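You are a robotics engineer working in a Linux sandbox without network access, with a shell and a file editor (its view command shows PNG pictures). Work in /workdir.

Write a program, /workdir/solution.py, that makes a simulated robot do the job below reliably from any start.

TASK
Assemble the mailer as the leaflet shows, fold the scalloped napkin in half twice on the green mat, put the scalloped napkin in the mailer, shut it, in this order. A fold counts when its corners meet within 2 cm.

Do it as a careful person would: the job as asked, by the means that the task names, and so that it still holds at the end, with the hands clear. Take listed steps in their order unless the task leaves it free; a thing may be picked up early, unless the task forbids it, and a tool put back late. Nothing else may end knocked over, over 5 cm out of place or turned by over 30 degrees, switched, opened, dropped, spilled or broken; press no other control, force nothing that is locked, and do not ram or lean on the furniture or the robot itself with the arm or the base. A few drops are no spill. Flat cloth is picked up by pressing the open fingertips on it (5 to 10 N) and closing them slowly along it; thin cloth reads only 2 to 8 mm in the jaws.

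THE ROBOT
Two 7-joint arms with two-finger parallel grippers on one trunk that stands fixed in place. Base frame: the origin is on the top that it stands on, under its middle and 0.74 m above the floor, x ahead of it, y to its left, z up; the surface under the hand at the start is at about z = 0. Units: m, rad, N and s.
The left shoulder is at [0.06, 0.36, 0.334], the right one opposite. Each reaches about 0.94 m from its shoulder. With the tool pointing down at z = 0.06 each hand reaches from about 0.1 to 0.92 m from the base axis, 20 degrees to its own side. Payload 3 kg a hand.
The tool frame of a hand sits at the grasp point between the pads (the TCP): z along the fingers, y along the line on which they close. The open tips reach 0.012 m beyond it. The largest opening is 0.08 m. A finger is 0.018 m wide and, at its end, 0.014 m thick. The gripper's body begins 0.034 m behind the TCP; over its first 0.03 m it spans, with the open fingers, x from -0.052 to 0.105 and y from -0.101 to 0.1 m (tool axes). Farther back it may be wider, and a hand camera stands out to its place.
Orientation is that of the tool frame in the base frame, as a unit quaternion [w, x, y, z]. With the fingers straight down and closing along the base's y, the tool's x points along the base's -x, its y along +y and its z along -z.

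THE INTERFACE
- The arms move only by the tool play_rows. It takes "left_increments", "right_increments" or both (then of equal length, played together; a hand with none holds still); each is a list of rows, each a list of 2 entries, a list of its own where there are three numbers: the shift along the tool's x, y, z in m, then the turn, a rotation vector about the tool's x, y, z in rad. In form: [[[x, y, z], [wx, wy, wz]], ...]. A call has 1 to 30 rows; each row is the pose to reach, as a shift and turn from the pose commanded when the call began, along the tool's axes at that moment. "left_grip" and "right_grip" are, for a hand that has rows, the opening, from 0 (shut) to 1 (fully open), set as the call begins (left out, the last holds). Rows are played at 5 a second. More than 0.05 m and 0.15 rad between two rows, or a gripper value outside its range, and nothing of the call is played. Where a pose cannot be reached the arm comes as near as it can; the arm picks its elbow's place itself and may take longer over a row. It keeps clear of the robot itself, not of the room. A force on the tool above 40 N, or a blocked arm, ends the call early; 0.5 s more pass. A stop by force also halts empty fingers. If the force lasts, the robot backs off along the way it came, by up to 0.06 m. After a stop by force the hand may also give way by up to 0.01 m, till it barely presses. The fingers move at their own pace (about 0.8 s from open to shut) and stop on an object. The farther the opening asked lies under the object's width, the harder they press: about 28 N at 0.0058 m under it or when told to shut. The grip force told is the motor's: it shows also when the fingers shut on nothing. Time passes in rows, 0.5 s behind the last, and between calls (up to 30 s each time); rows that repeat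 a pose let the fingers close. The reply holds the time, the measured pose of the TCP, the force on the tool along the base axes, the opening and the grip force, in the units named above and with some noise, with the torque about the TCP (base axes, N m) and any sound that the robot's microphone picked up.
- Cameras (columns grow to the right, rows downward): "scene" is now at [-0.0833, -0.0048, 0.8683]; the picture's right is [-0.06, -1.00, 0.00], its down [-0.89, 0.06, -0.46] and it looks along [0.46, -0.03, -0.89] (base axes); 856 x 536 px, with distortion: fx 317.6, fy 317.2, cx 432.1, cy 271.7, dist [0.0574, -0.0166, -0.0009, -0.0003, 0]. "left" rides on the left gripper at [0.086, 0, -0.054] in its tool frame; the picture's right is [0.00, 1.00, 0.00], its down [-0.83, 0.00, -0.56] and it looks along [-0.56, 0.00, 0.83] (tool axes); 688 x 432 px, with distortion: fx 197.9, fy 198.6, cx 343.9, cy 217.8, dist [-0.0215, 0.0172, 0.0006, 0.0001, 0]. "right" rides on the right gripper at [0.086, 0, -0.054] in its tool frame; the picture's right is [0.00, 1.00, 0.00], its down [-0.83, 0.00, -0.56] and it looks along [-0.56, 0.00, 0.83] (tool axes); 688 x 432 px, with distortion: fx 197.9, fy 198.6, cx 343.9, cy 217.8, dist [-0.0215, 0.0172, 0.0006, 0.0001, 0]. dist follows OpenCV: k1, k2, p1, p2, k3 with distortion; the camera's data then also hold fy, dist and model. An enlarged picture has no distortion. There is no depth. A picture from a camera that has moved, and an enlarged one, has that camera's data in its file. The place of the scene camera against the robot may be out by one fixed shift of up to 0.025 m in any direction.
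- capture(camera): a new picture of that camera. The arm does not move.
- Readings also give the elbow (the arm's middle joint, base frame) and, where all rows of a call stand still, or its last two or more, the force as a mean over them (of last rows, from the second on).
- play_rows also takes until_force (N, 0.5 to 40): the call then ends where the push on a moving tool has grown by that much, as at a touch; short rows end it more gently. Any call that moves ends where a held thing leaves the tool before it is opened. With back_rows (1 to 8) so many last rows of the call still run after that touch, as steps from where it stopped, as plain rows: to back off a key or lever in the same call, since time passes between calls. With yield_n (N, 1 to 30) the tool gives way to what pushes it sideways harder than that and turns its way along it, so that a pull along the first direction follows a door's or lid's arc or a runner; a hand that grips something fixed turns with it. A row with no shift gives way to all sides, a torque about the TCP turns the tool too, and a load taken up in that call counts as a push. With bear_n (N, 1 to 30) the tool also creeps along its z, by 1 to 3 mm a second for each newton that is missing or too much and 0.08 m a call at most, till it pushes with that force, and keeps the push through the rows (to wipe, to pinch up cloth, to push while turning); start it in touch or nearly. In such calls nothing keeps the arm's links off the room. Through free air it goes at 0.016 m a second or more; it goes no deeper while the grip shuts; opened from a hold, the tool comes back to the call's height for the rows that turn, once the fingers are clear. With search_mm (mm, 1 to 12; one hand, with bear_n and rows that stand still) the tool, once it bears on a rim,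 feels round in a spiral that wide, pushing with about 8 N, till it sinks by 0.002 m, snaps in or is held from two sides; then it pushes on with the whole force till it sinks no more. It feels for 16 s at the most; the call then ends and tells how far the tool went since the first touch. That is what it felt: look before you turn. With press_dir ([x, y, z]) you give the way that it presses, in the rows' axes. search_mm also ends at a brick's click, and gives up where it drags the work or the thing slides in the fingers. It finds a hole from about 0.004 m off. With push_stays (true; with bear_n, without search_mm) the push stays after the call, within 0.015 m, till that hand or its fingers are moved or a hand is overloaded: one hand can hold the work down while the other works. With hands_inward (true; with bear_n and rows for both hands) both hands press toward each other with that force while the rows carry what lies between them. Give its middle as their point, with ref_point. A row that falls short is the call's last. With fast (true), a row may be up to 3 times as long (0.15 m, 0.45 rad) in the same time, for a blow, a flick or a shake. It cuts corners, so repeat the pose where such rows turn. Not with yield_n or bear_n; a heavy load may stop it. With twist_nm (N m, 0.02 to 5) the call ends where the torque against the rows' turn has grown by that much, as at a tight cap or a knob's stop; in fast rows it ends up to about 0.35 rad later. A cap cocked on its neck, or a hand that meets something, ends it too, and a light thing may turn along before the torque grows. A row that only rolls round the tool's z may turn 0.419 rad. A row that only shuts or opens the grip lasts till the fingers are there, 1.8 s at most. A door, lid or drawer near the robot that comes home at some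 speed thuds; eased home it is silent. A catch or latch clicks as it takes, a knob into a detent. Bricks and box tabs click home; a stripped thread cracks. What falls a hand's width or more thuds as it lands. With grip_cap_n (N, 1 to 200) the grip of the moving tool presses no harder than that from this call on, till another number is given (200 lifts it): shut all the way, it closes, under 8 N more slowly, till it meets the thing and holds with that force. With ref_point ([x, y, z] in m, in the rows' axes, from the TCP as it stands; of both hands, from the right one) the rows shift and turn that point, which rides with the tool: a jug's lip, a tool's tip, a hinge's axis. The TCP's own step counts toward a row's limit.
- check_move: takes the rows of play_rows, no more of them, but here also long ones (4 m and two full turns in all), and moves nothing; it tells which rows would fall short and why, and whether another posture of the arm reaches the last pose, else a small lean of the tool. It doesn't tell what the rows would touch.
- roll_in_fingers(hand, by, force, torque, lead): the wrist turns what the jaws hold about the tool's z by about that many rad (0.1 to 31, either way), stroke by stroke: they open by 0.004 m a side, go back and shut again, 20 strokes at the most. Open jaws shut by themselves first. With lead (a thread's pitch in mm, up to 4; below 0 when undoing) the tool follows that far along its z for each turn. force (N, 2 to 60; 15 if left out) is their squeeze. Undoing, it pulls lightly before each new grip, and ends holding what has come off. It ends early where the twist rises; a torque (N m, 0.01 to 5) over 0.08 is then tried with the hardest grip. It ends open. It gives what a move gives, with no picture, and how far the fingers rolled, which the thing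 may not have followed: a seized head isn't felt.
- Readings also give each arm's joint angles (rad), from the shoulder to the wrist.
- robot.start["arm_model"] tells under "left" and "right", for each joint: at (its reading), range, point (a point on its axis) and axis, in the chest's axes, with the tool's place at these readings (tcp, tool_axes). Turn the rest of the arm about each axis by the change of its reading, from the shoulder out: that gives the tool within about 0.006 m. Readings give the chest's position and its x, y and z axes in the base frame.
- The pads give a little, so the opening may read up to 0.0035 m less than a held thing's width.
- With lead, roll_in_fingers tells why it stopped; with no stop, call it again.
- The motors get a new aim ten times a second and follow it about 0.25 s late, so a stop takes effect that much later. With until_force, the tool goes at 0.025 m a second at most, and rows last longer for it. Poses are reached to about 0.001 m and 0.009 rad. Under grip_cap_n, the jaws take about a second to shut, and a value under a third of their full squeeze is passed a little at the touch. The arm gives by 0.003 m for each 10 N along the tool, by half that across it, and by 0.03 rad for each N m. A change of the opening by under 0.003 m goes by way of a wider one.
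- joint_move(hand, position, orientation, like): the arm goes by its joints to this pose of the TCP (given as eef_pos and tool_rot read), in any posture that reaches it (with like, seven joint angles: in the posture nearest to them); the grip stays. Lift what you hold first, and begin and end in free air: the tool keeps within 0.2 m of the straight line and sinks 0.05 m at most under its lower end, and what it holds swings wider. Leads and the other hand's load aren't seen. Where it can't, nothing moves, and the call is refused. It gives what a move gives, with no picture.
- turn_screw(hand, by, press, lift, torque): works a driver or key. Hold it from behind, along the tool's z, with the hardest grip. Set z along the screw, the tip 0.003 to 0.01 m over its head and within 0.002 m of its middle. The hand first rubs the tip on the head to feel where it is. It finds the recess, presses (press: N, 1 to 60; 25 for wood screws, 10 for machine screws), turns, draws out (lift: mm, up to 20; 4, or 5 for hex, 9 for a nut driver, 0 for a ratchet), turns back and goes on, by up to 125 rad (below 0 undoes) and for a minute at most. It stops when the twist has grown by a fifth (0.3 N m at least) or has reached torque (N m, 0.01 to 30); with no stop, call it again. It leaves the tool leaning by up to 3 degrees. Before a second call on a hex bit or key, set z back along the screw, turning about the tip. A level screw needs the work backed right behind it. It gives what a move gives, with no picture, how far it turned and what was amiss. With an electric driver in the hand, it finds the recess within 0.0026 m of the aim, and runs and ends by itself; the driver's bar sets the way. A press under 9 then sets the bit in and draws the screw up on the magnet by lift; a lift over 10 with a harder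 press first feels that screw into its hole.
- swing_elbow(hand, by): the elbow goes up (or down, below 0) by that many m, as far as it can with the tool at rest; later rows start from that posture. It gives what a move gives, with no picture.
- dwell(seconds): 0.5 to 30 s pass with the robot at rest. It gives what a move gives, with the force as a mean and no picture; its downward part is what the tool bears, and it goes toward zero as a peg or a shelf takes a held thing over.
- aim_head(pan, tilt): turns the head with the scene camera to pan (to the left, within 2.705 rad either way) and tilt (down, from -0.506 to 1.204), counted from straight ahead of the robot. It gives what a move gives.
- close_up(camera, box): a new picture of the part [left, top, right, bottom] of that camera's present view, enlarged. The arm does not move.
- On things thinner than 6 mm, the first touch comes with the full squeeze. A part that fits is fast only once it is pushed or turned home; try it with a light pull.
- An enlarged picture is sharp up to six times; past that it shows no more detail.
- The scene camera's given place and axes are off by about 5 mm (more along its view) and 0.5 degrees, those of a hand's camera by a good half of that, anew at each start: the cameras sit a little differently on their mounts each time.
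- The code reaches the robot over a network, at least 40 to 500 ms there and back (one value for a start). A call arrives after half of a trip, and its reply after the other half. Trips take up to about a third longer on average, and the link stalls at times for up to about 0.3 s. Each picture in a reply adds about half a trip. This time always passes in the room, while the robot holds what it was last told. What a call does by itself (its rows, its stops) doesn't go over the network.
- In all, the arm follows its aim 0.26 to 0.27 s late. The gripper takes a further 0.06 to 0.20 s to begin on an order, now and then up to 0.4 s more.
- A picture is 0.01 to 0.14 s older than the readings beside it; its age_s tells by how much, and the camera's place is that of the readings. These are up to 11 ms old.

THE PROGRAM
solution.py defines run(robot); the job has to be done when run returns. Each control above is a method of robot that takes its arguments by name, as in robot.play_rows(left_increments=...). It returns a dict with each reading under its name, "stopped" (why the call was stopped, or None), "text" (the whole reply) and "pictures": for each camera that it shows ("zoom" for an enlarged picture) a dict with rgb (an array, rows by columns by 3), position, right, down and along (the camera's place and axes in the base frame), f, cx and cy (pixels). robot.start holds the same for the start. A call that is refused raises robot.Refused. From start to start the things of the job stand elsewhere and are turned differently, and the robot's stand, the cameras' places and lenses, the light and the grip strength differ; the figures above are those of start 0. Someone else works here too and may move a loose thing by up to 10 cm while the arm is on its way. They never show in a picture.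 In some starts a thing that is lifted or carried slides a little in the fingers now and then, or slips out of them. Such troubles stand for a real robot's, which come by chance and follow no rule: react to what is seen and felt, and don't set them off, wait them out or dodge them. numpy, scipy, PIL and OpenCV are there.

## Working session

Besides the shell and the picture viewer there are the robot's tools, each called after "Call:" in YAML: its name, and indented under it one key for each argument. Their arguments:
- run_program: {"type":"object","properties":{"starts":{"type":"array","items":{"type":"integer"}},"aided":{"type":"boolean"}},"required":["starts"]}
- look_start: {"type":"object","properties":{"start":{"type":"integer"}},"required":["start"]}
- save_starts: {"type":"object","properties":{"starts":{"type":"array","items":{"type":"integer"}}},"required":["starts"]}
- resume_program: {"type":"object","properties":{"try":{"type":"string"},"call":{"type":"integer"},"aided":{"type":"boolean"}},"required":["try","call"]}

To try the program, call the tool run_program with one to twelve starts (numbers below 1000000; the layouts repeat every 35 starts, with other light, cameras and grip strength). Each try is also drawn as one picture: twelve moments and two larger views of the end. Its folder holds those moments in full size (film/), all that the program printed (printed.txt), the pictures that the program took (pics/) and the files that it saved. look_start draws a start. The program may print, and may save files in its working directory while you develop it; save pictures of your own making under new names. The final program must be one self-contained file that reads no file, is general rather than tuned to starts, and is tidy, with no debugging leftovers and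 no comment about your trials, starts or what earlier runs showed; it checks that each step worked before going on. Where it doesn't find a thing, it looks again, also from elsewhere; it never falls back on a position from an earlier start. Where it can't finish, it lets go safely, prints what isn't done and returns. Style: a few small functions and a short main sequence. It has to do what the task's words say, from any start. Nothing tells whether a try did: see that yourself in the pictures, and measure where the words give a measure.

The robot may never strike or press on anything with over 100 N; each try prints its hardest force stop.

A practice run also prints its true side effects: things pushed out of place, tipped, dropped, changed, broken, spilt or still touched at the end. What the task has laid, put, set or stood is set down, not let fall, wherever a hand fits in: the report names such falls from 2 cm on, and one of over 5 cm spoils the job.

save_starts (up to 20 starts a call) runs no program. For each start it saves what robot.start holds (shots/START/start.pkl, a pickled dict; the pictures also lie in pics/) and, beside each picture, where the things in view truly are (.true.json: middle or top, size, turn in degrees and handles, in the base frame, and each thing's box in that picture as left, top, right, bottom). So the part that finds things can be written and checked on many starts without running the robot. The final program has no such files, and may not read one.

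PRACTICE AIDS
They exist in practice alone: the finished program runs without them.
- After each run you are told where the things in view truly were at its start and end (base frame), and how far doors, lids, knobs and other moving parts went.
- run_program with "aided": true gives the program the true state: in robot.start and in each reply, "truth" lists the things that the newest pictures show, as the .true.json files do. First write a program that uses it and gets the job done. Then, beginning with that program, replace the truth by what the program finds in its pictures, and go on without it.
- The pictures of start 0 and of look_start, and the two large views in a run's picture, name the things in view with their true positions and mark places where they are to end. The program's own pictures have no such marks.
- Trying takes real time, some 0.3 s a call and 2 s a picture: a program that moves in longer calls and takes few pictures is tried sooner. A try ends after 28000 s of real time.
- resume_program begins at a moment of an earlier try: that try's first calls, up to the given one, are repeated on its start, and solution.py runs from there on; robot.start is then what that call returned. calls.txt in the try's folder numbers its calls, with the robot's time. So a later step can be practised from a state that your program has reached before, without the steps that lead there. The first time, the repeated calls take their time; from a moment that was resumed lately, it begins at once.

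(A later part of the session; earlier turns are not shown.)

```bash
cd /workdir; cat src/plan.py
```

```text
# ---------------------------------------------------------------- reach and clearance

BACK_WALL, SIDE_WALL = 0.38, 0.83     # from the middle of the mat
MAT = 0.158                           # half its size
CLEAR, AMPLE = 0.03, 0.04             # room to spare that will do, and past which more is no better
GRIPS = [('left', -1), ('right', 1), ('left', 1), ('right', -1)]     # hand and end of the front wall
STRETCHED = 0.467                     # elbow angle of an arm at its full length


class Arm:
    """Kinematics of one arm, for many postures at once."""

    def __init__(self, start, hand):
        model, chest = start['arm_model'][hand], vec(*start['chest position'])
        self.side = 1 if hand == 'left' else -1
        self.zero = vec(*model['at'])
        self.low, self.high = np.transpose(model['range'])
        self.points = model['point'] + chest
        self.axes = model['axis'] / np.linalg.norm(model['axis'], axis=1, keepdims=True)
        self.tool = shift(*(model['tcp'] + chest))
        self.tool[:3, :3] = Rotation.from_matrix(np.transpose(model['tool_axes'])).as_matrix()
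        self.inward = -self.side * np.sign(self.forward(np.array([[0, 0, 0, 1.5, 0, 1.5, 0]]))[2][5, 0, 1])

    def forward(self, q):
        """Tool poses, and a point and the direction of every joint axis."""
        pose, points, axes = np.tile(np.eye(4), (len(q), 1, 1)), [], []
        for point, axis, angle in zip(self.points, self.axes, (q - self.zero).T):
            points.append(pose[:, :3] @ np.r_[point, 1])
            axes.append(pose[:, :3, :3] @ axis)
            joint = np.tile(np.eye(4), (len(q), 1, 1))
            joint[:, :3, :3] = Rotation.from_rotvec(np.outer(angle, axis)).as_matrix()
            joint[:, :3, 3] = point - joint[:, :3, :3] @ point
            pose = pose @ joint
        return pose @ self.tool, np.array(points), np.array(axes)

    def solve(self, q, goals, rounds=4, upright=False):
        """Postures near `q` that reach the goals, and by how much they miss them.

        `upright` asks for an elbow in the upright plane through shoulder and wrist.
        """
        low, high = self.low + 0.02, self.high - 0.02
        for left in range(rounds, -1, -1):
            pose, points, axes = self.forward(q)
            turn = Rotation.from_matrix(goals[:, :3, :3] @ pose[:, :3, :3].transpose(0, 2, 1)).as_rotvec()
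            error = np.c_[goals[:, :3, 3] - pose[:, :3, 3], 0.3 * turn]
            if not left:
                return q, np.linalg.norm(error, axis=1)
            slope = np.concatenate([np.cross(axes, pose[:, :3, 3] - points), 0.3 * axes], 2).transpose(1, 2, 0)
            eased = (slope * np.clip(np.minimum(q - low, high - q) / 0.3, 0.02, 1)[:, None]).transpose(0, 2, 1)
            inverse = eased @ np.linalg.inv(slope @ eased + 1e-4 * np.eye(6))
            drift = 0.3 * (np.maximum(0, 0.5 - q + low) - np.maximum(0, 0.5 - high + q))
            if upright:
                out = np.cross(UP, points[5] - points[0]) * self.side
                out /= np.linalg.norm(out, axis=1, keepdims=True)
                lever = (np.cross(axes[:3], points[3] - points[:3]) * out).sum(2).T
                drift[:, :3] -= 10 * lever * ((points[3] - points[0]) * out).sum(1)[:, None]
            step = (inverse @ error[..., None] + (left > 2) * (np.eye(7) - inverse @ slope) @ drift[..., None])[..., 0]
            q = np.clip(q + step / np.maximum(1, abs(step).max(1, keepdims=True) / 0.3), low, high)

    def reach(self, goals):
        """Elbow-up postures for the goals, found afresh."""
        wrist = goals[:, :3, 3] - 0.2 * goals[:, :3, 2] - self.points[0]
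        q = np.tile([0, 0.3, 0, 2.2, 0, 0.64, 0], (len(goals), 1))
        q[:, 0] = np.arctan2(wrist[:, 1], wrist[:, 0]) * np.sign(self.axes[0, 2])
        pose, _, axes = self.forward(q)
        roll = np.radians(facing_of(goals) - facing_of(pose)) * np.sign(axes[6, :, 2])
        middle = (self.low[6] + self.high[6]) / 2
        q[:, 6] = (roll - middle + np.pi) % (2 * np.pi) - np.pi + middle
        return self.solve(np.clip(q, self.low + 0.05, self.high - 0.05), goals, 14, True)[0]

    def balls(self, q):
        """The arm as balls (x, y, z, radius): 4 column, 4 upper arm, 13 forearm, 15 hand, 2 fingers."""
        pose, p, a = self.forward(q)
        bulge = p[5] + 0.075 * self.inward * a[5]

        def hand(x, y, z):
            return pose[:, :3] @ (x, y, z, 1)
        links = [(p[0] - 0.22 * UP, p[0], .085, 4), (p[1], p[2], .075, 4),
                 (p[3] - .055 * a[3], p[3] + .055 * a[3], .065, 2), (bulge + .4 * (p[3] - p[5]), bulge, .05, 3),
                 (p[3], p[4], .065, 6), (p[5] - .03 * a[5], p[5] + .03 * a[5], .06, 2),
                 (hand(0, 0, -.25), hand(0, 0, -.12), .052, 4), (hand(.085, 0, -.068),) * 2 + (.022, 1),
                 (hand(-.02, -.075, -.061), hand(-.02, .075, -.061), .027, 5),
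                 (hand(.01, -.075, -.061), hand(.01, .075, -.061), .027, 5),
                 (hand(0, -.04, 0), hand(0, .04, 0), .012, 2)]
        return np.stack([np.c_[start + t * (end - start), np.full(len(q), radius)]
                         for start, end, radius, count in links for t in np.linspace(0, 1, count)], 1)


def facing_of(poses):
    """Direction of the camera side of hands, as it would be if they stood upright."""
    x, z = poses[..., :3, 0], poses[..., :3, 2]
    x = x - x[..., 2:] * (z - UP) / (z[..., 2:] - 1)
    return np.degrees(np.arctan2(x[..., 1], x[..., 0]))


def as_balls(points):
    return np.concatenate([points, np.zeros(points.shape[:-1] + (1,))], -1)


def seen_from(places, balls):
    return np.concatenate([(balls[..., :3] - places[:, None, :3, 3]) @ places[:, :3, :3], balls[..., 3:]], -1)


def apart(a, b):
    """Least gap between two sets of balls, for each of many cases."""
    centres = a[..., :, None, :3].astype('f4') - b[..., None, :, :3].astype('f4')
    gaps = np.sqrt(np.einsum('...i,...i', centres, centres)) - a[..., :, None, 3] - b[..., None, :, 3]
    return gaps.min((-1, -2), initial=1.)


def room_gap(rig, balls):
    x, y, z, radius = np.moveaxis(balls, -1, 0)
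    front, end = rig.leaflet
    leaflet = np.linalg.norm(np.maximum(0, [0.93 * (front + 0.4 * z - x), end - y, z - 0.265]), axis=0) + 0.01
    return (np.min([rig.mat[0] + BACK_WALL - x, y - rig.mat[1] + SIDE_WALL - 0.015, leaflet], 0) - radius).min(-1)


def arm_gap(rig, hand, q):
    """How much an arm in the postures `q` has to spare, and its balls."""
    arm = rig.arms[hand]
    balls = arm.balls(q)
    pole = np.hypot(balls[:, 8:, 0] + 0.05, balls[:, 8:, 1]) - balls[:, 8:, 3] - 0.02
    bend = q[:, 3] - STRETCHED
    return np.min([0.4 * np.minimum(q - arm.low, arm.high - q).min(1) - 0.01, 0.09 * bend * abs(bend) + 0.014,
                   apart(balls[:, 19:], balls[:, :5]) - 0.015, room_gap(rig, balls[:, 8:]), pole.min(1)], 0), balls


def posture(rig, hand):
    return np.array([rig.now[hand + '_joint angles']])


def other(hand):
    return HANDS[hand == 'left']


def raised(arm, q, pose, heights=(0.07, 0.12, 0.18, 0.25, 0.32)):
    """Postures with the hand lifted from `pose` to each of the heights."""
    found = []
    for height in heights:
        q = arm.solve(q, (shift(z=max(0., height - pose[2, 3])) @ pose)[None], 6)[0]
        found.append(q[0])
    return found


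def best_route(rig, hand, goal):
    """Postures on the way up, across and down to `goal` that keep clear of things."""
    arm, start = rig.arms[hand], posture(rig, hand)
    end = arm.reach(goal[None])
    ups, downs = raised(arm, start, rig.aim[hand]), raised(arm, end, goal)
    middles = np.array([(up + down) / 2 for up in ups for down in downs])
    poses = arm.forward(middles)[0]
    detours = [arm.solve(middles, shift(*by) @ poses, 6, upright=True)[0]
               for by in ((0, 0, .1), (.12, 0, 0), (-.12, 0, 0), (0, .12, 0), (0, -.12, 0))]
    ends = [(a, b) for a in arm.forward(np.array(ups))[0] for b in arm.forward(np.array(downs))[0]]
    detours += [arm.solve(middles, np.array([between(*pair, t) for pair in ends]), 14, upright=True)[0]
                for t in (0.3, 0.5, 0.7)]
    routes = np.array([(start[0], ups[i // len(downs)], middle, downs[i % len(downs)], end[0])
                       for some in [middles] + detours for i, middle in enumerate(some)])
    card = as_balls(card_points(rig.box, rig.folds, 0.02))
    neighbour = rig.arms[other(hand)].balls(posture(rig, other(hand)))[0]
    spare, walls, tips = np.ones((4, 4, len(routes))), np.ones(len(routes)), []
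    for leg, count in enumerate((2, 8, 8, 3)):
        for t in np.linspace(0, 1, count + 1)[:-1] + 0.5 / count:
            room, balls = arm_gap(rig, hand, (1 - t) * routes[:, leg] + t * routes[:, leg + 1])
            near = apart(balls[:, 8:] if leg in (1, 2) else balls[:, 8:-12], card) + 0.01
            low = balls[:, -12:, 2].min(1) - 0.02 + (leg in (0, 3))
            spare[leg] = np.minimum(spare[leg], [room, near, low, apart(balls[:, 8:], neighbour) + 0.01])
            walls = np.minimum(walls, room_gap(rig, balls[:, 8:]) + 0.01 * (leg == 0))
            tips.append(balls[:, -1, :3])
    effort = np.linalg.norm(np.diff(tips, axis=0), axis=2).sum(0) + 0.2 * (np.arange(len(routes)) >= len(middles))
    lack = np.maximum(0, CLEAR - spare)
    best = np.argmin(effort + 20 * lack.max((0, 1)) + 10 * lack.sum((0, 1)) + 100 * np.maximum(0, 0.01 - walls))
    if walls[best] < 0 or spare[..., best].min() < -0.04:
        raise Failed('the %s hand has no clear way' % hand)
    rig.spare = spare[..., best].min()  # dev
    return routes[best, [1, 3] if best < len(middles) else [1, 2, 3]]


def straight_ahead(rig, hand, goal):
    """Whether the arm can follow a straight line to `goal` without nearing a joint's limit or swinging round."""
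    arm, q = rig.arms[hand], posture(rig, hand)
    for t in np.linspace(0.2, 1, 5):
        q = arm.solve(q, between(rig.aim[hand], goal, t)[None])[0]
    return abs(q - posture(rig, hand)).max() < 0.6 and np.minimum(q - arm.low, arm.high - q).min() > 0.1


def travel(rig, hand, goal, grip=None):
    if isinstance(rig, Rehearsal):
        return rig.jump(hand, goal)
    far, turn = gap(shift(z=goal[2, 3] - rig.aim[hand][2, 3]) @ rig.aim[hand], goal)
    if far < 0.03 and turn < 0.2 and straight_ahead(rig, hand, goal):
        return rig.go(hand, shift(z=max(0., rig.aim[hand][2, 3] - goal[2, 3])) @ goal, goal, grip=grip, speed=0.12)
    postures = best_route(rig, hand, goal)
    rise = max(0., rig.arms[hand].forward(postures)[0][0, 2, 3] - rig.aim[hand][2, 3])
    if rise > 0.01 or grip is not None and abs(grip - rig.width(hand)) > 0.005:
        rig.go(hand, shift(z=rise) @ rig.aim[hand], grip=grip)
    for q in postures[1:]:
        rig.swing_to(hand, q)
    rig.go(hand, goal, grip=grip)


class Rehearsal(Rig):
    """Stands in for the robot and notes the poses that a step asks for, in the mailer's frame."""

    def __init__(self, rig):
        self.box, self.folds, self.packed = np.eye(4), dict(rig.folds), rig.packed
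        self.aim, self.moments, self.holder, self.clicked = {}, [], None, set()
        self.margin, self.clicks = 0., 0

    def call(self, control, **arguments):
        pass

    def settle(self, hand):
        pass

    def width(self, hand):
        return CARD

    def force(self, hand):
        return np.zeros(3)

    def jump(self, hand, goal):
        self.aim[hand] = goal
        self.moments.append((hand, goal, True, dict(self.folds)))

    def move(self, paths, folding=(), **options):
        before = dict(self.folds)
        if 'bear_n' in options:     # the robot does not steer its elbows in such calls
            self.margin = 0.008
        for hand, path in paths.items():
            for part, pose in enumerate(path, 1):
                for name in folding:
                    self.folds[name] = np.interp(part, (0, len(path)), (before.get(name, 0), folding[name]))
                far, turn = gap(pose, [moment[1] for moment in self.moments if moment[0] == hand][-1])
                if max(far / 0.04, turn / 0.3) > (0.35 if part == len(path) else 1):
                    self.moments.append((hand, pose, False, dict(self.folds)))
            self.aim[hand] = path[-1]


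def card_gap(rig, places, folds):
    """How far the card stays from the mat, the room and the right arm's foot, at each of `places`."""
    points = as_balls(card_points(np.eye(4), folds) @ places[:, :3, :3].transpose(0, 2, 1) + places[:, None, :3, 3])
    x, y, z = points[..., 0], points[..., 1], points[..., 2]
    mat = np.maximum(np.maximum(abs(x - rig.mat[0]), abs(y - rig.mat[1])) - MAT - rig.keep_off, z - 0.01)
    mat = np.minimum(mat + CLEAR, 4 * mat + 0.014)
    foot = np.where(z > 0.01, np.maximum(x - 0.15, abs(y + 0.36) - 0.09) + 0.015, x + 0.1)
    return np.minimum(np.minimum(mat, foot).min(1), room_gap(rig, points) + 0.01)


def arms_gap(left, right):
    """How much there is to spare between the arms; their forearms do not go quite where they are expected."""
    return np.min([apart(left[:, 8:], right[:, :19]) - 0.005, apart(left[:, 8:19], right[:, 19:]),
                   apart(left[:, 19:], right[:, 19:]) + 0.025], 0)


def step_gap(rig, step, places):
    """How much there is to spare when `step` is done with the mailer at each of `places`."""
    trial = Rehearsal(rig)
    step(trial)
    spare, q, balls = {'card': card_gap(rig, places, rig.folds)}, {}, {}

    def note(kind, room):
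        spare[kind] = np.minimum(spare.get(kind, 1), room)
    for hand, pose, afresh, folds in trial.moments:
        arm, goals = rig.arms[hand], places @ pose
        q[hand], miss = arm.solve(arm.reach(goals) if afresh else q[hand], goals, 5)
        room, balls[hand] = arm_gap(rig, hand, q[hand])
        note(hand, np.where(miss > 0.004, -miss, room))
        links = np.concatenate([some[:, 8:21] for some in balls.values()], 1)
        note('lid', apart(seen_from(places, links), as_balls(card_points(np.eye(4), folds, 0.1))) + 0.01)
        if len(balls) == 2:
            note('arms', arms_gap(balls['left'], balls['right']) - trial.margin)
    return AMPLE - np.linalg.norm(np.maximum(0, AMPLE - np.array(list(spare.values()))), axis=0)


def card_clearance(rig, paths, folds):
    """`card_gap` along paths that all begin where the mailer is; what is tight there already does not count."""
    room = np.array([card_gap(rig, path, folds) for path in paths])
    return np.maximum(room, room - min(room[0, 0] - 0.025, 0)) + 0.005


def slide_gap(rig, grip, paths):
    """How much an arm has to spare while it takes the mailer by `grip` along each of the `paths`."""
    trial = Rehearsal(rig)
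    take_front_wall(trial, *grip)
    hand, arm, lid = grip[0], rig.arms[grip[0]], as_balls(card_points(np.eye(4), trial.folds, 0.1))
    q = posture(rig, hand) if grip == rig.holder else arm.reach((rig.box @ trial.held)[None])
    q, spare = np.tile(q, (len(paths), 1)), 1
    for places in paths.swapaxes(0, 1):
        q, miss = arm.solve(q, places @ trial.held, 5)
        room, balls = arm_gap(rig, hand, q)
        spare = np.minimum(spare, np.minimum(np.where(miss > 0.004, -miss, room + 0.01),
                                             apart(seen_from(places, balls[:, 8:21]), lid) + 0.025))
    return spare


def bowed_path(start, end, bow):
    return [shift(*4 * t * (1 - t) * vec(*bow)) @ between(start, end, t) for t in np.linspace(0, 1, 13)]


def best_place(rig, ways, yaws):
    """Which of the `ways` of doing a step has most room, and where the mailer should stand for it.

    Returns the way, the grip on the front wall that takes the mailer there (None if it may stay) and its path.
    """
    here = [step_gap(rig, way, rig.box[None])[0] for way in ways]
    rig.spare = max(here),  # dev
    if max(here) < CLEAR:
        places = np.array([flat(x, rig.mat[1] - y, yaw) for x in np.arange(0.28, 0.56, 0.03)
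                           for y in np.arange(0.29, 0.58, 0.03) for yaw in yaws])
        places = places[card_gap(rig, places, rig.folds) > 0.015]
        spare = np.array([step_gap(rig, way, places) for way in ways])
        worth = spare.max(0) - [np.dot(gap(rig.box, place), (0.02, 0.004)) for place in places]
        options = [(i, share, bow) for i in np.argsort(-worth)[:20] if spare[:, i].max() > max(here) + 0.006
                   for share in (1, 0.6, 0.3)[:1 if max(here) > 0 else 3]
                   for bow in ((0, 0), (0, -.05), (.06, -.06), (-.06, -.06), (0, -.12))]
        if options:
            paths = np.array([bowed_path(rig.box, between(rig.box, places[i], share), bow)
                              for i, share, bow in options])
            card = card_clearance(rig, paths, {**rig.folds, 'front': 85}).min(1)
            room = np.minimum([slide_gap(rig, grip, paths) for grip in GRIPS], card)
            score = np.minimum(0.3 * np.minimum(room, AMPLE), 3 * room - 0.054)
            score += [[0.002 * (grip == rig.holder)] for grip in GRIPS]
            score += [worth[i] - 0.008 * (share < 1) - 0.02 * (1 - share) - 0.02 * np.linalg.norm(bow)
                      for i, share, bow in options]
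            grip, option = np.unravel_index(np.argmax(score), score.shape)
            if room[grip, option] > min(max(here), 0.02):
                rig.spare += spare[:, options[option][0]].max(), room[grip, option]  # dev
                return ways[spare[:, options[option][0]].argmax()], GRIPS[grip], list(paths[option, 1:])
    if max(here) < -0.02:
        raise Failed('there is no room for the hands')
    return ways[np.argmax(here)], None, []


def finger_gap(rig, hand, poses):
    """How much there is to spare for an upright hand whose shut fingers stand on the table, and the arm's balls."""
    arm = rig.arms[hand]
    q, miss = arm.solve(arm.reach(poses), poses, 2)
    spare, balls = arm_gap(rig, hand, q)
    corners = poses[:, :2] @ np.array([(x, y, 0, 1) for x in (-0.016, 0.016) for y in (-THICK, THICK)]).T
    off_mat = abs(corners - rig.mat[:, None]).max(1).min(1) - MAT
    off_feet = np.linalg.norm(poses[:, None, :2, 3] - ((0.06, -0.36), (0, 0)), axis=2).min(1) - 0.19
    upright = 0.05 - 0.18 * abs(q[:, 2])     # the elbow swings out where the wrist can turn no further
    return np.min([np.where(miss > 0.004, -miss, spare), 4 * off_mat + 0.008, off_feet, upright], 0), balls


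def carry_gaps(rig, places):
    """The grips on opposite edges of the flat blank, and how much each has to spare at each of `places`."""
    pairs = [[(x, y, 0), (-x, y, 180)] for x, y in ((.1255, .245), (.177, .105), (.177, -.105), (.1985, 0))]
    pairs += [[(side * x, back, 90), (side * x, front, 270)]
              for x, back, front in ((.137, .13, -.13), (.04, .344, -.134)) for side in (1, -1)]
    grips, room = [], []
    for pair in pairs + [pair[::-1] for pair in pairs]:
        poses = [[tool((x, y, 0.0014), out + 90 - 90 * sign, point=(-sign * HALF, 0, 0)) for sign in (1, -1)]
                 for x, y, out in pair]
        gaps = [[finger_gap(rig, hand, places @ pose) for pose in some] for hand, some in zip(HANDS, poses)]
        for i, j in np.ndindex(2, 2):
            spare = np.minimum(gaps[0][i][0], gaps[1][j][0])
            fit = spare > 0
            spare[fit] = np.minimum(spare[fit], arms_gap(gaps[0][i][1][fit], gaps[1][j][1][fit]))
            grips.append({'left': poses[0][i], 'right': poses[1][j]})
            room.append(spare)
    return grips, np.array(room)


def best_carry(rig, step, yaws):
    """The first grip and path of the easiest way to where the flat blank leaves room for `step`, if it must move."""
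    def final_cost(places):
        off = abs(wrap(np.array([heading(place[:, 0]) for place in places]) - np.mean(yaws))) - np.ptp(yaws) / 2
        spare = step_gap(rig, step, places) - 0.002 * np.maximum(0, off)
        return (np.maximum(0, 0.032 - spare) / 0.004) ** 4 + 1e6 * (spare < 0)
    regrip, here = 30, vec(*rig.box[:2, 3], heading(rig.box[:, 0]) % 360)
    if final_cost(rig.box[None])[0] < regrip:
        return None, []
    size = vec(0.025, 0.02, 10)
    low = np.minimum((0.25, rig.mat[1] - 0.48, yaws[0]), here - (0, 0, 10))
    high = np.maximum((0.5, rig.mat[1] - 0.33, yaws[-1]), here + (0, 0, 10))
    node = np.int32(np.ceil((here - low) / size))
    shape = tuple(node + np.int32(np.ceil((high - here) / size)) + 1)
    places = np.array([flat(*here + (index - node) * size) for index in np.ndindex(shape)]).reshape(*shape, 4, 4)
    card = card_gap(rig, places.reshape(-1, 4, 4), rig.folds).reshape(shape)
    free = card >= min(0.02, card[tuple(node)] - 0.001)
    grips, room = carry_gaps(rig, places[free])
    toll, final = np.full((len(grips), *shape), np.inf), np.full(shape, np.inf)
    toll[:, free] = np.where(room > 0, 1 + (np.maximum(0, 0.035 - room) / 0.009) ** 4, np.inf)
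    final[free] = final_cost(places[free])
    cost, stride = toll + final, -0.3 * np.linalg.norm(np.indices((1, 3, 3, 3))[1:] - 1, axis=0)
    for _ in range(50):
        ended = np.minimum(final, cost.min(0) + regrip)
        cost = toll + np.minimum(ended, grey_erosion(cost, structure=stride, mode='constant', cval=np.inf))
    node, path = tuple(node), []
    grip = np.argmin(cost[(..., *node)])
    rig.spare = [ended[node], final[node], int(free.sum())]  # dev
    while ended[node] < final[node] and not path or cost[grip][node] - toll[grip][node] < ended[node] - 0.01:
        around = [tuple(np.clip(np.add(node, by) - 1, 0, np.subtract(shape, 1))) for by in np.ndindex(3, 3, 3)]
        node = min(around, key=lambda near: cost[grip][near] + 0.3 * np.linalg.norm(np.subtract(near, node)))
        path.append(places[node])
        rig.spare.append(round(toll[grip][node]))  # dev
    return grips[grip], path


def swept(rig, step):
    """The hand that begins `step`, and the room that it and the card take up till the other hand joins in."""
    trial = Rehearsal(rig)
    step(trial)
    first, balls = trial.moments[0][0], []
    arm = rig.arms[first]
    for hand, pose, afresh, folds in trial.moments:
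        if hand != first:
            break
        goal = (rig.box @ pose)[None]
        q = arm.solve(arm.reach(goal) if afresh else q, goal, 5)[0]
        balls += [arm.balls(q)[0, 8:], as_balls(card_points(rig.box, folds, 0.06))]
        if afresh or pose is trial.moments[-1][1]:
            balls.append(arm.balls(arm.solve(q, shift(z=0.1) @ goal, 5)[0])[0, 8:])
    return first, np.concatenate(balls)


def stand_clear(rig, hand, balls):
    """Take a hand to a resting place, unless it is well away from `balls` already."""
    arm, y = rig.arms[hand], rig.mat[1]
    if apart(arm.balls(posture(rig, hand))[0, 8:], balls) > 0.05:
        return
    if hand == 'left':
        rests = [tool((x, y + by, z), 150) for x, by, z in ((.33, -.03, .2), (.33, .1, .2), (.38, .28, .3))]
    else:
        rests = [tool((x, max(y - by, -0.62), z), 190)
                 for z in (.3, .42, .54) for by in (.55, .66) for x in (.42, .52, .33)]
    room, arms = arm_gap(rig, hand, arm.reach(np.array(rests)))
    travel(rig, hand, rests[np.argmax(np.min([room + 0.025, apart(arms[:, 8:], balls), 0.065 + 0 * room], 0))])


def go_to_view(rig, hand, target, facings):
    """Take a hand to where its camera has a good view of `target`."""
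    arm, neighbour = rig.arms[hand], rig.arms[other(hand)].balls(posture(rig, other(hand)))[0]
    offsets = np.array([(x, y, z) for x in (0, .07, .14, -.07) for y in (0, .1, -.1) for z in (.22, .3, .38)])
    poses = np.array([tool(vec(*target[:2], 0) + offset, facing) for facing in facings for offset in offsets])
    q, miss = arm.solve(arm.reach(poses), poses)
    room, balls = arm_gap(rig, hand, q)
    card = as_balls(card_points(rig.box, rig.folds, 0.02))
    room = np.min([room, apart(balls[:, 8:], card), apart(balls[:, 8:], neighbour), 0.04 - 20 * miss], 0)
    travel(rig, hand, poses[np.argmax(20 * room - np.tile(np.linalg.norm(offsets, axis=1), len(facings)))])
```

Call:
run_program:
  starts: [175,176,177,178,179,180,181,182,183,184,185,186]
  aided: false

```text
start 175: the program ran to its end; ended at 993 s after 621 calls; force stops 0; side effects: none; picture: runs/084_start175/film.png
truly, at the start (base frame, m): mailer middle [0.413, -0.335, 0.002], turned 133.0 degrees; scalloped napkin middle [0.366, 0.079, 0.003], its own corners [[0.238, 0.2, 0.004], [0.243, -0.044, 0.004], [0.49, -0.04, 0.004], [0.484, 0.205, 0.004]], 100% lying open; green mat top [0.37, 0.08, 0.003], turned -90.0 degrees; mailer inside top [0.41, -0.338, 0.003], turned 133.0 degrees; mailer leaflet middle [0.647, 0.063, 0.133], turned -90.0 degrees; mailer back wall middle [0.332, -0.411, 0.002], turned to -0.0 degrees (shut 90.0, open 0.0); mailer left outer wall middle [0.497, -0.425, 0.002], turned to 0.0 degrees (shut 90.0, open 0.0); mailer left wall top middle [0.515, -0.445, 0.002], turned to 0.0 degrees (shut 90.0, open 0.0); mailer left back ear middle [0.424, -0.508, 0.002], turned to 0.0 degrees (shut 90.0, open 0.0); mailer front wall middle [0.494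, -0.26, 0.002], turned to 0.0 degrees (shut 90.0, open 0.0); mailer right outer wall middle [0.33, -0.246, 0.002], turned to 0.0 degrees (shut 90.0, open 0.0); mailer left inner wall middle [0.534, -0.464, 0.002], turned to 0.0 degrees (shut 90.0, open 0.0); mailer left front ear middle [0.584, -0.359, 0.002], turned to -0.0 degrees (shut 90.0, open 0.0); mailer right wall top middle [0.311, -0.226, 0.002], turned to 0.0 degrees (shut 90.0, open 0.0); mailer right back ear middle [0.242, -0.312, 0.002], turned to 0.0 degrees (shut 90.0, open 0.0); mailer lid middle [0.253, -0.485, 0.002], turned to 0.0 degrees (shut 90.0, open 0.0)
truly, at the end (base frame, m): mailer middle [0.403, -0.21, 0.002], turned -80.0 degrees; green mat top [0.37, 0.08, 0.003], turned -90.0 degrees; mailer inside top [0.407, -0.209, 0.003], turned -80.0 degrees; round seal middle [0.437, 0.375, 0.05], turned -90.0 degrees; seal block middle [0.465, 0.375, 0.025], turned -90.0 degrees; mailer right wall top middle [0.419, -0.304, 0.05], turned to 79.7 degrees (shut 90.0, open 0.0); teal hemmed napkin middle [0.295, 0.385, 0.002], its own corners [[0.229, 0.443, 0.001], [0.228, 0.438, 0.002], [0.233, 0.438, 0.003], [0.234, 0.441, 0.003]], 27% lying open; mailer right front ear middle [0.369, -0.312, 0.028], turned to 89.8 degrees (shut 90.0, open 0.0); mailer right outer wall middle [0.419, -0.307, 0.026], turned to 89.5 degrees (shut 90.0, open 0.0); mailer right lid wing middle [0.414, -0.296, 0.03], turned to 88.6 degrees (shut 90.0, open 0.0); mailer right inner wall middle [0.418, -0.3, 0.027], turned to 99.3 degrees (shut 90.0, open 0.0); purple hemmed napkin middle [0.455, 0.53, 0.002], its own corners [[0.391, 0.591, 0.001], [0.39, 0.585, 0.002], [0.395, 0.586, 0.003], [0.396, 0.588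, 0.003]], 27% lying open; mailer lid middle [0.405, -0.209, 0.048], turned to 91.8 degrees (shut 90.0, open 0.0); green hemmed napkin middle [0.29, 0.546, 0.002], its own corners [[0.231, 0.61, 0.001], [0.229, 0.604, 0.002], [0.234, 0.605, 0.003], [0.235, 0.607, 0.003]], 27% lying open; mailer tuck flap middle [0.321, -0.224, 0.026], turned to 87.1 degrees (shut 90.0, open 0.0); mailer front wall middle [0.315, -0.225, 0.025], turned to 84.9 degrees (shut 90.0, open 0.0)
truly, parts that move: mailer back wall turns from 90 (shut) to 0 (open) degrees: -0 at the start, -0 to 137.9 on the way, 89.2 at the end; mailer left outer wall turns from 90 (shut) to 0 (open) degrees: 0 at the start, 0 to 94 on the way, 89.5 at the end; mailer left wall top turns from 90 (shut) to 0 (open) degrees: 0 at the start, 0 to 98.4 on the way, 79.3 at the end; mailer left back ear turns from 90 (shut) to 0 (open) degrees: 0 at the start, -1 to 160.9 on the way, 89.7 at the end; mailer front wall turns from 90 (shut) to 0 (open) degrees: 0 at the start, -0.1 to 102 on the way, 84.9 at the end; mailer right outer wall turns from 90 (shut) to 0 (open) degrees: 0 at the start, -0.4 to 91.4 on the way, 89.5 at the end; mailer left inner wall turns from 90 (shut) to 0 (open) degrees: 0 at the start, 0 to 109.5 on the way, 99.7 at the end; mailer left front ear turns from 90 (shut) to 0 (open) degrees: -0 at the start, -0 to 161.2 on the way, 89.8 at the end
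The folded napkin is in the mailer, and the mailer is shut.

start 176: the program ran to its end; ended at 978 s after 606 calls; force stops 0; side effects: none; picture: runs/084_start176/film.png
truly, at the start (base frame, m): mailer middle [0.314, -0.428, 0.002], turned 114.0 degrees; scalloped napkin middle [0.366, 0.029, 0.003], its own corners [[0.238, 0.151, 0.004], [0.244, -0.094, 0.004], [0.49, -0.089, 0.004], [0.484, 0.155, 0.004]], 100% lying open; green mat top [0.37, 0.03, 0.003], turned -90.0 degrees; mailer inside top [0.31, -0.429, 0.003], turned 114.0 degrees; mailer leaflet middle [0.628, 0.073, 0.133], turned -91.0 degrees; mailer right front ear middle [0.361, -0.261, 0.002], turned to -0.0 degrees (shut 90.0, open 0.0); mailer left front ear middle [0.468, -0.507, 0.002], turned to -0.0 degrees (shut 90.0, open 0.0); mailer left outer wall middle [0.363, -0.54, 0.002], turned to 0.0 degrees (shut 90.0, open 0.0); mailer left wall top middle [0.374, -0.565, 0.002], turned to 0.0 degrees (shut 90.0, open 0.0); mailer left inner wall middle [0.385, -0.59, 0.002], turned to 0.0 degrees (shut 90.0, open 0.0); mailer front wall middle [0.415, -0.384, 0.002], turned to 0.0 degrees (shut 90.0, open 0.0); mailer left back ear middle [0.267, -0.594, 0.002], turned to 0.0 degrees (shut 90.0, open 0.0); mailer right inner wall middle [0.243, -0.266, 0.002], turned to 0.0 degrees (shut 90.0, open 0.0); mailer right wall top middle [0.254, -0.29, 0.002], turned to 0.0 degrees (shut 90.0, open 0.0); mailer back wall middle [0.213, -0.472, 0.002], turned to -0.0 degrees (shut 90.0, open 0.0); mailer right outer wall middle [0.265, -0.316, 0.002], turned to 0.0 degrees (shut 90.0, open 0.0)
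truly, at the end (base frame, m): mailer middle [0.405, -0.32, 0.002], turned -81.0 degrees; green mat top [0.37, 0.03, 0.003], turned -90.0 degrees; mailer inside top [0.409, -0.32, 0.003], turned -81.0 degrees; round seal middle [0.437, 0.325, 0.05], turned -90.0 degrees; mailer right wall top middle [0.42, -0.414, 0.05], turned to 79.5 degrees (shut 90.0, open 0.0); seal block middle [0.465, 0.325, 0.025], turned -90.0 degrees; mailer right lid wing middle [0.414, -0.407, 0.03], turned to 88.6 degrees (shut 90.0, open 0.0); mailer right outer wall middle [0.42, -0.418, 0.026], turned to 89.5 degrees (shut 90.0, open 0.0); mailer right front ear middle [0.371, -0.422, 0.028], turned to 89.9 degrees (shut 90.0, open 0.0); mailer right inner wall middle [0.419, -0.411, 0.027], turned to 99.5 degrees (shut 90.0, open 0.0); teal hemmed napkin middle [0.294, 0.336, 0.002], its own corners [[0.229, 0.393, 0.001], [0.228, 0.388, 0.002], [0.233, 0.389, 0.003], [0.234, 0.391, 0.003]], 27% lying open; mailer lid middle [0.405, -0.32, 0.048], turned to 89.7 degrees (shut 90.0, open 0.0); mailer tuck flap middle [0.322, -0.334, 0.026], turned to 89.6 degrees (shut 90.0, open 0.0); mailer front wall middle [0.317, -0.334, 0.025], turned to 84.9 degrees (shut 90.0, open 0.0); purple hemmed napkin middle [0.454, 0.481, 0.002], its own corners [[0.391, 0.541, 0.001], [0.39, 0.535, 0.002], [0.395, 0.536, 0.003], [0.396, 0.538, 0.003]], 27% lying open; mailer back wall middle [0.49, -0.307, 0.026], turned to 91.5 degrees (shut 90.0, open 0.0)
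truly, parts that move: mailer right front ear turns from 90 (shut) to 0 (open) degrees: -0 at the start, -0 to 156.4 on the way, 89.9 at the end; mailer left front ear turns from 90 (shut) to 0 (open) degrees: -0 at the start, -0 to 157.8 on the way, 89.9 at the end; mailer left outer wall turns from 90 (shut) to 0 (open) degrees: 0 at the start, 0 to 93.8 on the way, 89.5 at the end; mailer left wall top turns from 90 (shut) to 0 (open) degrees: 0 at the start, -0.2 to 98.7 on the way, 79.5 at the end; mailer left inner wall turns from 90 (shut) to 0 (open) degrees: 0 at the start, 0 to 109.6 on the way, 99.5 at the end; mailer front wall turns from 90 (shut) to 0 (open) degrees: 0 at the start, -0.1 to 100.7 on the way, 84.9 at the end; mailer left back ear turns from 90 (shut) to 0 (open) degrees: 0 at the start, -4.8 to 165.3 on the way, 89.7 at the end; mailer right inner wall turns from 90 (shut) to 0 (open) degrees: 0 at the start, 0 to 110.2 on the way, 99.5 at the end
The folded napkin is in the mailer, and the mailer is shut.

start 177: the program ran to its end; ended at 1122 s after 639 calls; force stops 0; side effects: none; picture: runs/084_start177/film.png
truly, at the start (base frame, m): mailer middle [0.329, -0.228, 0.002], turned 70.0 degrees; scalloped napkin middle [0.366, 0.179, 0.003], its own corners [[0.238, 0.3, 0.004], [0.243, 0.056, 0.004], [0.49, 0.06, 0.004], [0.484, 0.305, 0.004]], 100% lying open; green mat top [0.37, 0.18, 0.003], turned -90.0 degrees; mailer inside top [0.325, -0.227, 0.003], turned 70.0 degrees; mailer leaflet middle [0.628, 0.223, 0.133], turned -88.0 degrees; mailer front wall middle [0.433, -0.266, 0.002], turned to 0.0 degrees (shut 90.0, open 0.0); mailer right front ear middle [0.478, -0.14, 0.002], turned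 to -0.0 degrees (shut 90.0, open 0.0); mailer left front ear middle [0.385, -0.391, 0.002], turned to -0.0 degrees (shut 90.0, open 0.0); mailer right outer wall middle [0.371, -0.113, 0.002], turned to 0.0 degrees (shut 90.0, open 0.0); mailer right wall top middle [0.381, -0.087, 0.002], turned to 0.0 degrees (shut 90.0, open 0.0); mailer left outer wall middle [0.287, -0.343, 0.002], turned to 0.0 degrees (shut 90.0, open 0.0); mailer right inner wall middle [0.39, -0.062, 0.002], turned to 0.0 degrees (shut 90.0, open 0.0); mailer left wall top middle [0.277, -0.369, 0.002], turned to 0.0 degrees (shut 90.0, open 0.0); round seal middle [0.437, 0.475, 0.05], turned -90.0 degrees; mailer left inner wall middle [0.268, -0.394, 0.002], turned to 0.0 degrees (shut 90.0, open 0.0); seal block middle [0.465, 0.475, 0.025], turned -90.0 degrees
truly, at the end (base frame, m): mailer middle [0.406, -0.135, 0.002], turned -81.0 degrees; green mat top [0.37, 0.18, 0.003], turned -90.0 degrees; mailer inside top [0.41, -0.134, 0.003], turned -81.0 degrees; round seal middle [0.437, 0.475, 0.05], turned -90.0 degrees; mailer right wall top middle [0.42, -0.229, 0.05], turned to 80.6 degrees (shut 90.0, open 0.0); seal block middle [0.465, 0.475, 0.025], turned -90.0 degrees; mailer right outer wall middle [0.421, -0.232, 0.026], turned to 89.5 degrees (shut 90.0, open 0.0); mailer right front ear middle [0.371, -0.237, 0.028], turned to 89.7 degrees (shut 90.0, open 0.0); mailer right lid wing middle [0.415, -0.222, 0.03], turned to 88.6 degrees (shut 90.0, open 0.0); mailer right inner wall middle [0.42, -0.225, 0.027], turned to 98.5 degrees (shut 90.0, open 0.0); teal hemmed napkin middle [0.295, 0.485, 0.002], its own corners [[0.229, 0.543, 0.001], [0.228, 0.538, 0.002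], [0.233, 0.538, 0.003], [0.234, 0.541, 0.003]], 27% lying open; mailer lid middle [0.406, -0.135, 0.048], turned to 89.9 degrees (shut 90.0, open 0.0); purple hemmed napkin middle [0.455, 0.63, 0.002], its own corners [[0.391, 0.691, 0.001], [0.39, 0.685, 0.002], [0.395, 0.686, 0.003], [0.396, 0.688, 0.003]], 27% lying open; mailer tuck flap middle [0.323, -0.148, 0.026], turned to 89.3 degrees (shut 90.0, open 0.0); green hemmed napkin middle [0.29, 0.646, 0.002], its own corners [[0.231, 0.71, 0.001], [0.229, 0.704, 0.002], [0.234, 0.705, 0.003], [0.235, 0.707, 0.003]], 27% lying open; mailer front wall middle [0.318, -0.149, 0.025], turned to 84.9 degrees (shut 90.0, open 0.0)
truly, parts that move: mailer front wall turns from 90 (shut) to 0 (open) degrees: 0 at the start, 0 to 102.1 on the way, 84.9 at the end; mailer right front ear turns from 90 (shut) to 0 (open) degrees: -0 at the start, -0 to 156.8 on the way, 89.7 at the end; mailer left front ear turns from 90 (shut) to 0 (open) degrees: -0 at the start, -0 to 158.3 on the way, 89.9 at the end; mailer right outer wall turns from 90 (shut) to 0 (open) degrees: 0 at the start, -0.3 to 91.4 on the way, 89.5 at the end; mailer right wall top turns from 90 (shut) to 0 (open) degrees: 0 at the start, -0.2 to 98.2 on the way, 80.6 at the end; mailer left outer wall turns from 90 (shut) to 0 (open) degrees: 0 at the start, 0 to 94.5 on the way, 89.5 at the end; mailer right inner wall turns from 90 (shut) to 0 (open) degrees: 0 at the start, 0 to 107.8 on the way, 98.5 at the end; mailer left wall top turns from 90 (shut) to 0 (open) degrees: 0 at the start, 0 to 98.4 on the way, 81.9 at the end
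The folded napkin is in the mailer, and the mailer is shut.

start 178: the program ran to its end; ended at 1214 s after 669 calls; force stops 0; side effects: none; picture: runs/084_start178/film.png
truly, at the start (base frame, m): mailer middle [0.299, -0.195, 0.002], turned 82.0 degrees; scalloped napkin middle [0.366, 0.179, 0.003], its own corners [[0.238, 0.3, 0.004], [0.243, 0.056, 0.004], [0.49, 0.06, 0.004], [0.484, 0.305, 0.004]], 100% lying open; green mat top [0.37, 0.18, 0.003], turned -90.0 degrees; mailer inside top [0.295, -0.194, 0.003], turned 82.0 degrees; mailer leaflet middle [0.642, 0.195, 0.133], turned -91.0 degrees; mailer front wall middle [0.408, -0.211, 0.002], turned to 0.0 degrees (shut 90.0, open 0.0); mailer left front ear middle [0.388, -0.343, 0.002], turned to -0.0 degrees (shut 90.0, open 0.0); mailer right front ear middle [0.427, -0.078, 0.002], turned to -0.0 degrees (shut 90.0, open 0.0); mailer left outer wall middle [0.282, -0.316, 0.002], turned to 0.0 degrees (shut 90.0, open 0.0); mailer left wall top middle [0.278, -0.343, 0.002], turned to 0.0 degrees (shut 90.0, open 0.0); mailer right outer wall middle [0.317, -0.074, 0.002], turned to 0.0 degrees (shut 90.0, open 0.0); mailer left inner wall middle [0.274, -0.37, 0.002], turned to 0.0 degrees (shut 90.0, open 0.0); mailer right wall top middle [0.321, -0.046, 0.002], turned to 0.0 degrees (shut 90.0, open 0.0); mailer right inner wall middle [0.325, -0.02, 0.002], turned to 0.0 degrees (shut 90.0, open 0.0); round seal middle [0.437, 0.475, 0.05], turned -90.0 degrees; seal block middle [0.465, 0.475, 0.025], turned -90.0 degrees
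truly, at the end (base frame, m): mailer middle [0.377, -0.115, 0.002], turned -82.0 degrees; green mat top [0.37, 0.18, 0.003], turned -90.0 degrees; mailer inside top [0.381, -0.114, 0.003], turned -82.0 degrees; round seal middle [0.437, 0.475, 0.05], turned -90.0 degrees; seal block middle [0.465, 0.475, 0.025], turned -90.0 degrees; mailer right wall top middle [0.389, -0.209, 0.05], turned to 80.1 degrees (shut 90.0, open 0.0); teal hemmed napkin middle [0.295, 0.485, 0.002], its own corners [[0.229, 0.543, 0.001], [0.228, 0.538, 0.002], [0.233, 0.538, 0.003], [0.234, 0.541, 0.003]], 27% lying open; mailer right outer wall middle [0.39, -0.213, 0.026], turned to 89.5 degrees (shut 90.0, open 0.0); mailer right lid wing middle [0.384, -0.202, 0.03], turned to 88.6 degrees (shut 90.0, open 0.0); mailer right inner wall middle [0.389, -0.206, 0.027], turned to 98.9 degrees (shut 90.0, open 0.0); mailer right front ear middle [0.34, -0.216, 0.028], turned to 89.9 degrees (shut 90.0, open 0.0); purple hemmed napkin middle [0.455, 0.63, 0.002], its own corners [[0.391, 0.691, 0.001], [0.39, 0.685, 0.002], [0.395, 0.686, 0.003], [0.396, 0.688, 0.003]], 27% lying open; mailer lid middle [0.377, -0.115, 0.048], turned to 89.7 degrees (shut 90.0, open 0.0); green hemmed napkin middle [0.29, 0.646, 0.002], its own corners [[0.231, 0.71, 0.001], [0.229, 0.704, 0.002], [0.234, 0.705, 0.003], [0.235, 0.707, 0.003]], 27% lying open; mailer back wall middle [0.462, -0.104, 0.026], turned to 91.5 degrees (shut 90.0, open 0.0); mailer tuck flap middle [0.294, -0.126, 0.025], turned to 89.6 degrees (shut 90.0, open 0.0)
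truly, parts that move: mailer front wall turns from 90 (shut) to 0 (open) degrees: 0 at the start, 0 to 99.9 on the way, 84.9 at the end; mailer left front ear turns from 90 (shut) to 0 (open) degrees: -0 at the start, -0 to 155 on the way, 89.9 at the end; mailer right front ear turns from 90 (shut) to 0 (open) degrees: -0 at the start, -0 to 155.3 on the way, 89.9 at the end; mailer left outer wall turns from 90 (shut) to 0 (open) degrees: 0 at the start, 0 to 93.8 on the way, 89.5 at the end; mailer left wall top turns from 90 (shut) to 0 (open) degrees: 0 at the start, 0 to 98.7 on the way, 80 at the end; mailer right outer wall turns from 90 (shut) to 0 (open) degrees: 0 at the start, -0.8 to 91.5 on the way, 89.5 at the end; mailer left inner wall turns from 90 (shut) to 0 (open) degrees: 0 at the start, 0 to 110.7 on the way, 99 at the end; mailer right wall top turns from 90 (shut) to 0 (open) degrees: 0 at the start, -0.2 to 98.2 on the way, 80.1 at the end
The folded napkin is in the mailer, and the mailer is shut.

start 179: the program ran to its end; ended at 1057 s after 666 calls; force stops 0; side effects: none; picture: runs/084_start179/film.png
truly, at the start (base frame, m): mailer middle [0.274, -0.28, 0.002], turned -156.0 degrees; scalloped napkin middle [0.316, 0.129, 0.003], its own corners [[0.187, 0.251, 0.004], [0.193, 0.006, 0.004], [0.44, 0.011, 0.004], [0.434, 0.255, 0.004]], 100% lying open; green mat top [0.32, 0.13, 0.003], turned -90.0 degrees; mailer inside top [0.275, -0.283, 0.003], turned -156.0 degrees; mailer leaflet middle [0.594, 0.118, 0.133], turned -89.0 degrees; mailer left lid wing middle [0.46, -0.443, 0.002], turned to 0.0 degrees (shut 90.0, open 0.0); mailer left back ear middle [0.44, -0.325, 0.002], turned to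 0.0 degrees (shut 90.0, open 0.0); mailer lid middle [0.362, -0.48, 0.002], turned to 0.0 degrees (shut 90.0, open 0.0); mailer left inner wall middle [0.435, -0.208, 0.002], turned to 0.0 degrees (shut 90.0, open 0.0); mailer left wall top middle [0.411, -0.219, 0.002], turned to 0.0 degrees (shut 90.0, open 0.0); mailer back wall middle [0.318, -0.381, 0.002], turned to -0.0 degrees (shut 90.0, open 0.0); mailer left outer wall middle [0.386, -0.23, 0.002], turned to 0.0 degrees (shut 90.0, open 0.0); mailer tuck flap middle [0.405, -0.577, 0.002], turned to 0.0 degrees (shut 90.0, open 0.0); mailer right lid wing middle [0.269, -0.528, 0.002], turned to 0.0 degrees (shut 90.0, open 0.0); mailer left front ear middle [0.352, -0.125, 0.002], turned to -0.0 degrees (shut 90.0, open 0.0)
truly, at the end (base frame, m): mailer middle [0.345, -0.157, 0.002], turned -80.0 degrees; green mat top [0.32, 0.13, 0.003], turned -90.0 degrees; mailer inside top [0.349, -0.156, 0.003], turned -80.0 degrees; round seal middle [0.387, 0.425, 0.05], turned -90.0 degrees; seal block middle [0.415, 0.425, 0.025], turned -90.0 degrees; mailer right wall top middle [0.362, -0.251, 0.05], turned to 80.2 degrees (shut 90.0, open 0.0); mailer right outer wall middle [0.363, -0.254, 0.026], turned to 89.5 degrees (shut 90.0, open 0.0); mailer right inner wall middle [0.362, -0.247, 0.027], turned to 98.9 degrees (shut 90.0, open 0.0); mailer right lid wing middle [0.357, -0.244, 0.03], turned to 88.6 degrees (shut 90.0, open 0.0); teal hemmed napkin middle [0.244, 0.436, 0.002], its own corners [[0.179, 0.493, 0.001], [0.178, 0.488, 0.002], [0.183, 0.489, 0.003], [0.184, 0.491, 0.003]], 27% lying open; mailer right front ear middle [0.313, -0.259, 0.028], turned to 89.9 degrees (shut 90.0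, open 0.0); purple hemmed napkin middle [0.404, 0.581, 0.002], its own corners [[0.341, 0.641, 0.001], [0.34, 0.635, 0.002], [0.345, 0.636, 0.003], [0.345, 0.638, 0.003]], 27% lying open; mailer lid middle [0.346, -0.157, 0.048], turned to 90.5 degrees (shut 90.0, open 0.0); green hemmed napkin middle [0.239, 0.596, 0.002], its own corners [[0.181, 0.66, 0.001], [0.179, 0.654, 0.002], [0.184, 0.655, 0.003], [0.185, 0.657, 0.003]], 27% lying open; mailer leaflet middle [0.588, 0.158, 0.133], turned -94.0 degrees; mailer back wall middle [0.43, -0.141, 0.026], turned to 90.7 degrees (shut 90.0, open 0.0)
truly, parts that move: mailer left lid wing turns from 90 (shut) to 0 (open) degrees: 0 at the start, -0.5 to 105.6 on the way, 88.6 at the end; mailer left back ear turns from 90 (shut) to 0 (open) degrees: 0 at the start, -1 to 159.6 on the way, 89.7 at the end; mailer lid turns from 90 (shut) to 0 (open) degrees: 0 at the start, -1 to 90.5 on the way, 90.5 at the end; mailer left inner wall turns from 90 (shut) to 0 (open) degrees: 0 at the start, 0 to 109.3 on the way, 99.5 at the end; mailer left wall top turns from 90 (shut) to 0 (open) degrees: 0 at the start, -0.1 to 98.5 on the way, 79.5 at the end; mailer back wall turns from 90 (shut) to 0 (open) degrees: -0 at the start, -0 to 138 on the way, 90.7 at the end; mailer left outer wall turns from 90 (shut) to 0 (open) degrees: 0 at the start, -1.1 to 94.5 on the way, 89.5 at the end; mailer tuck flap turns from 90 (shut) to 0 (open) degrees: 0 at the start, 0 to 109.4 on the way, 88.6 at the end
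The folded napkin is in the mailer, and the mailer is shut.

start 180: the program ran to its end; ended at 1016 s after 607 calls; force stops 0; side effects: none; picture: runs/084_start180/film.png
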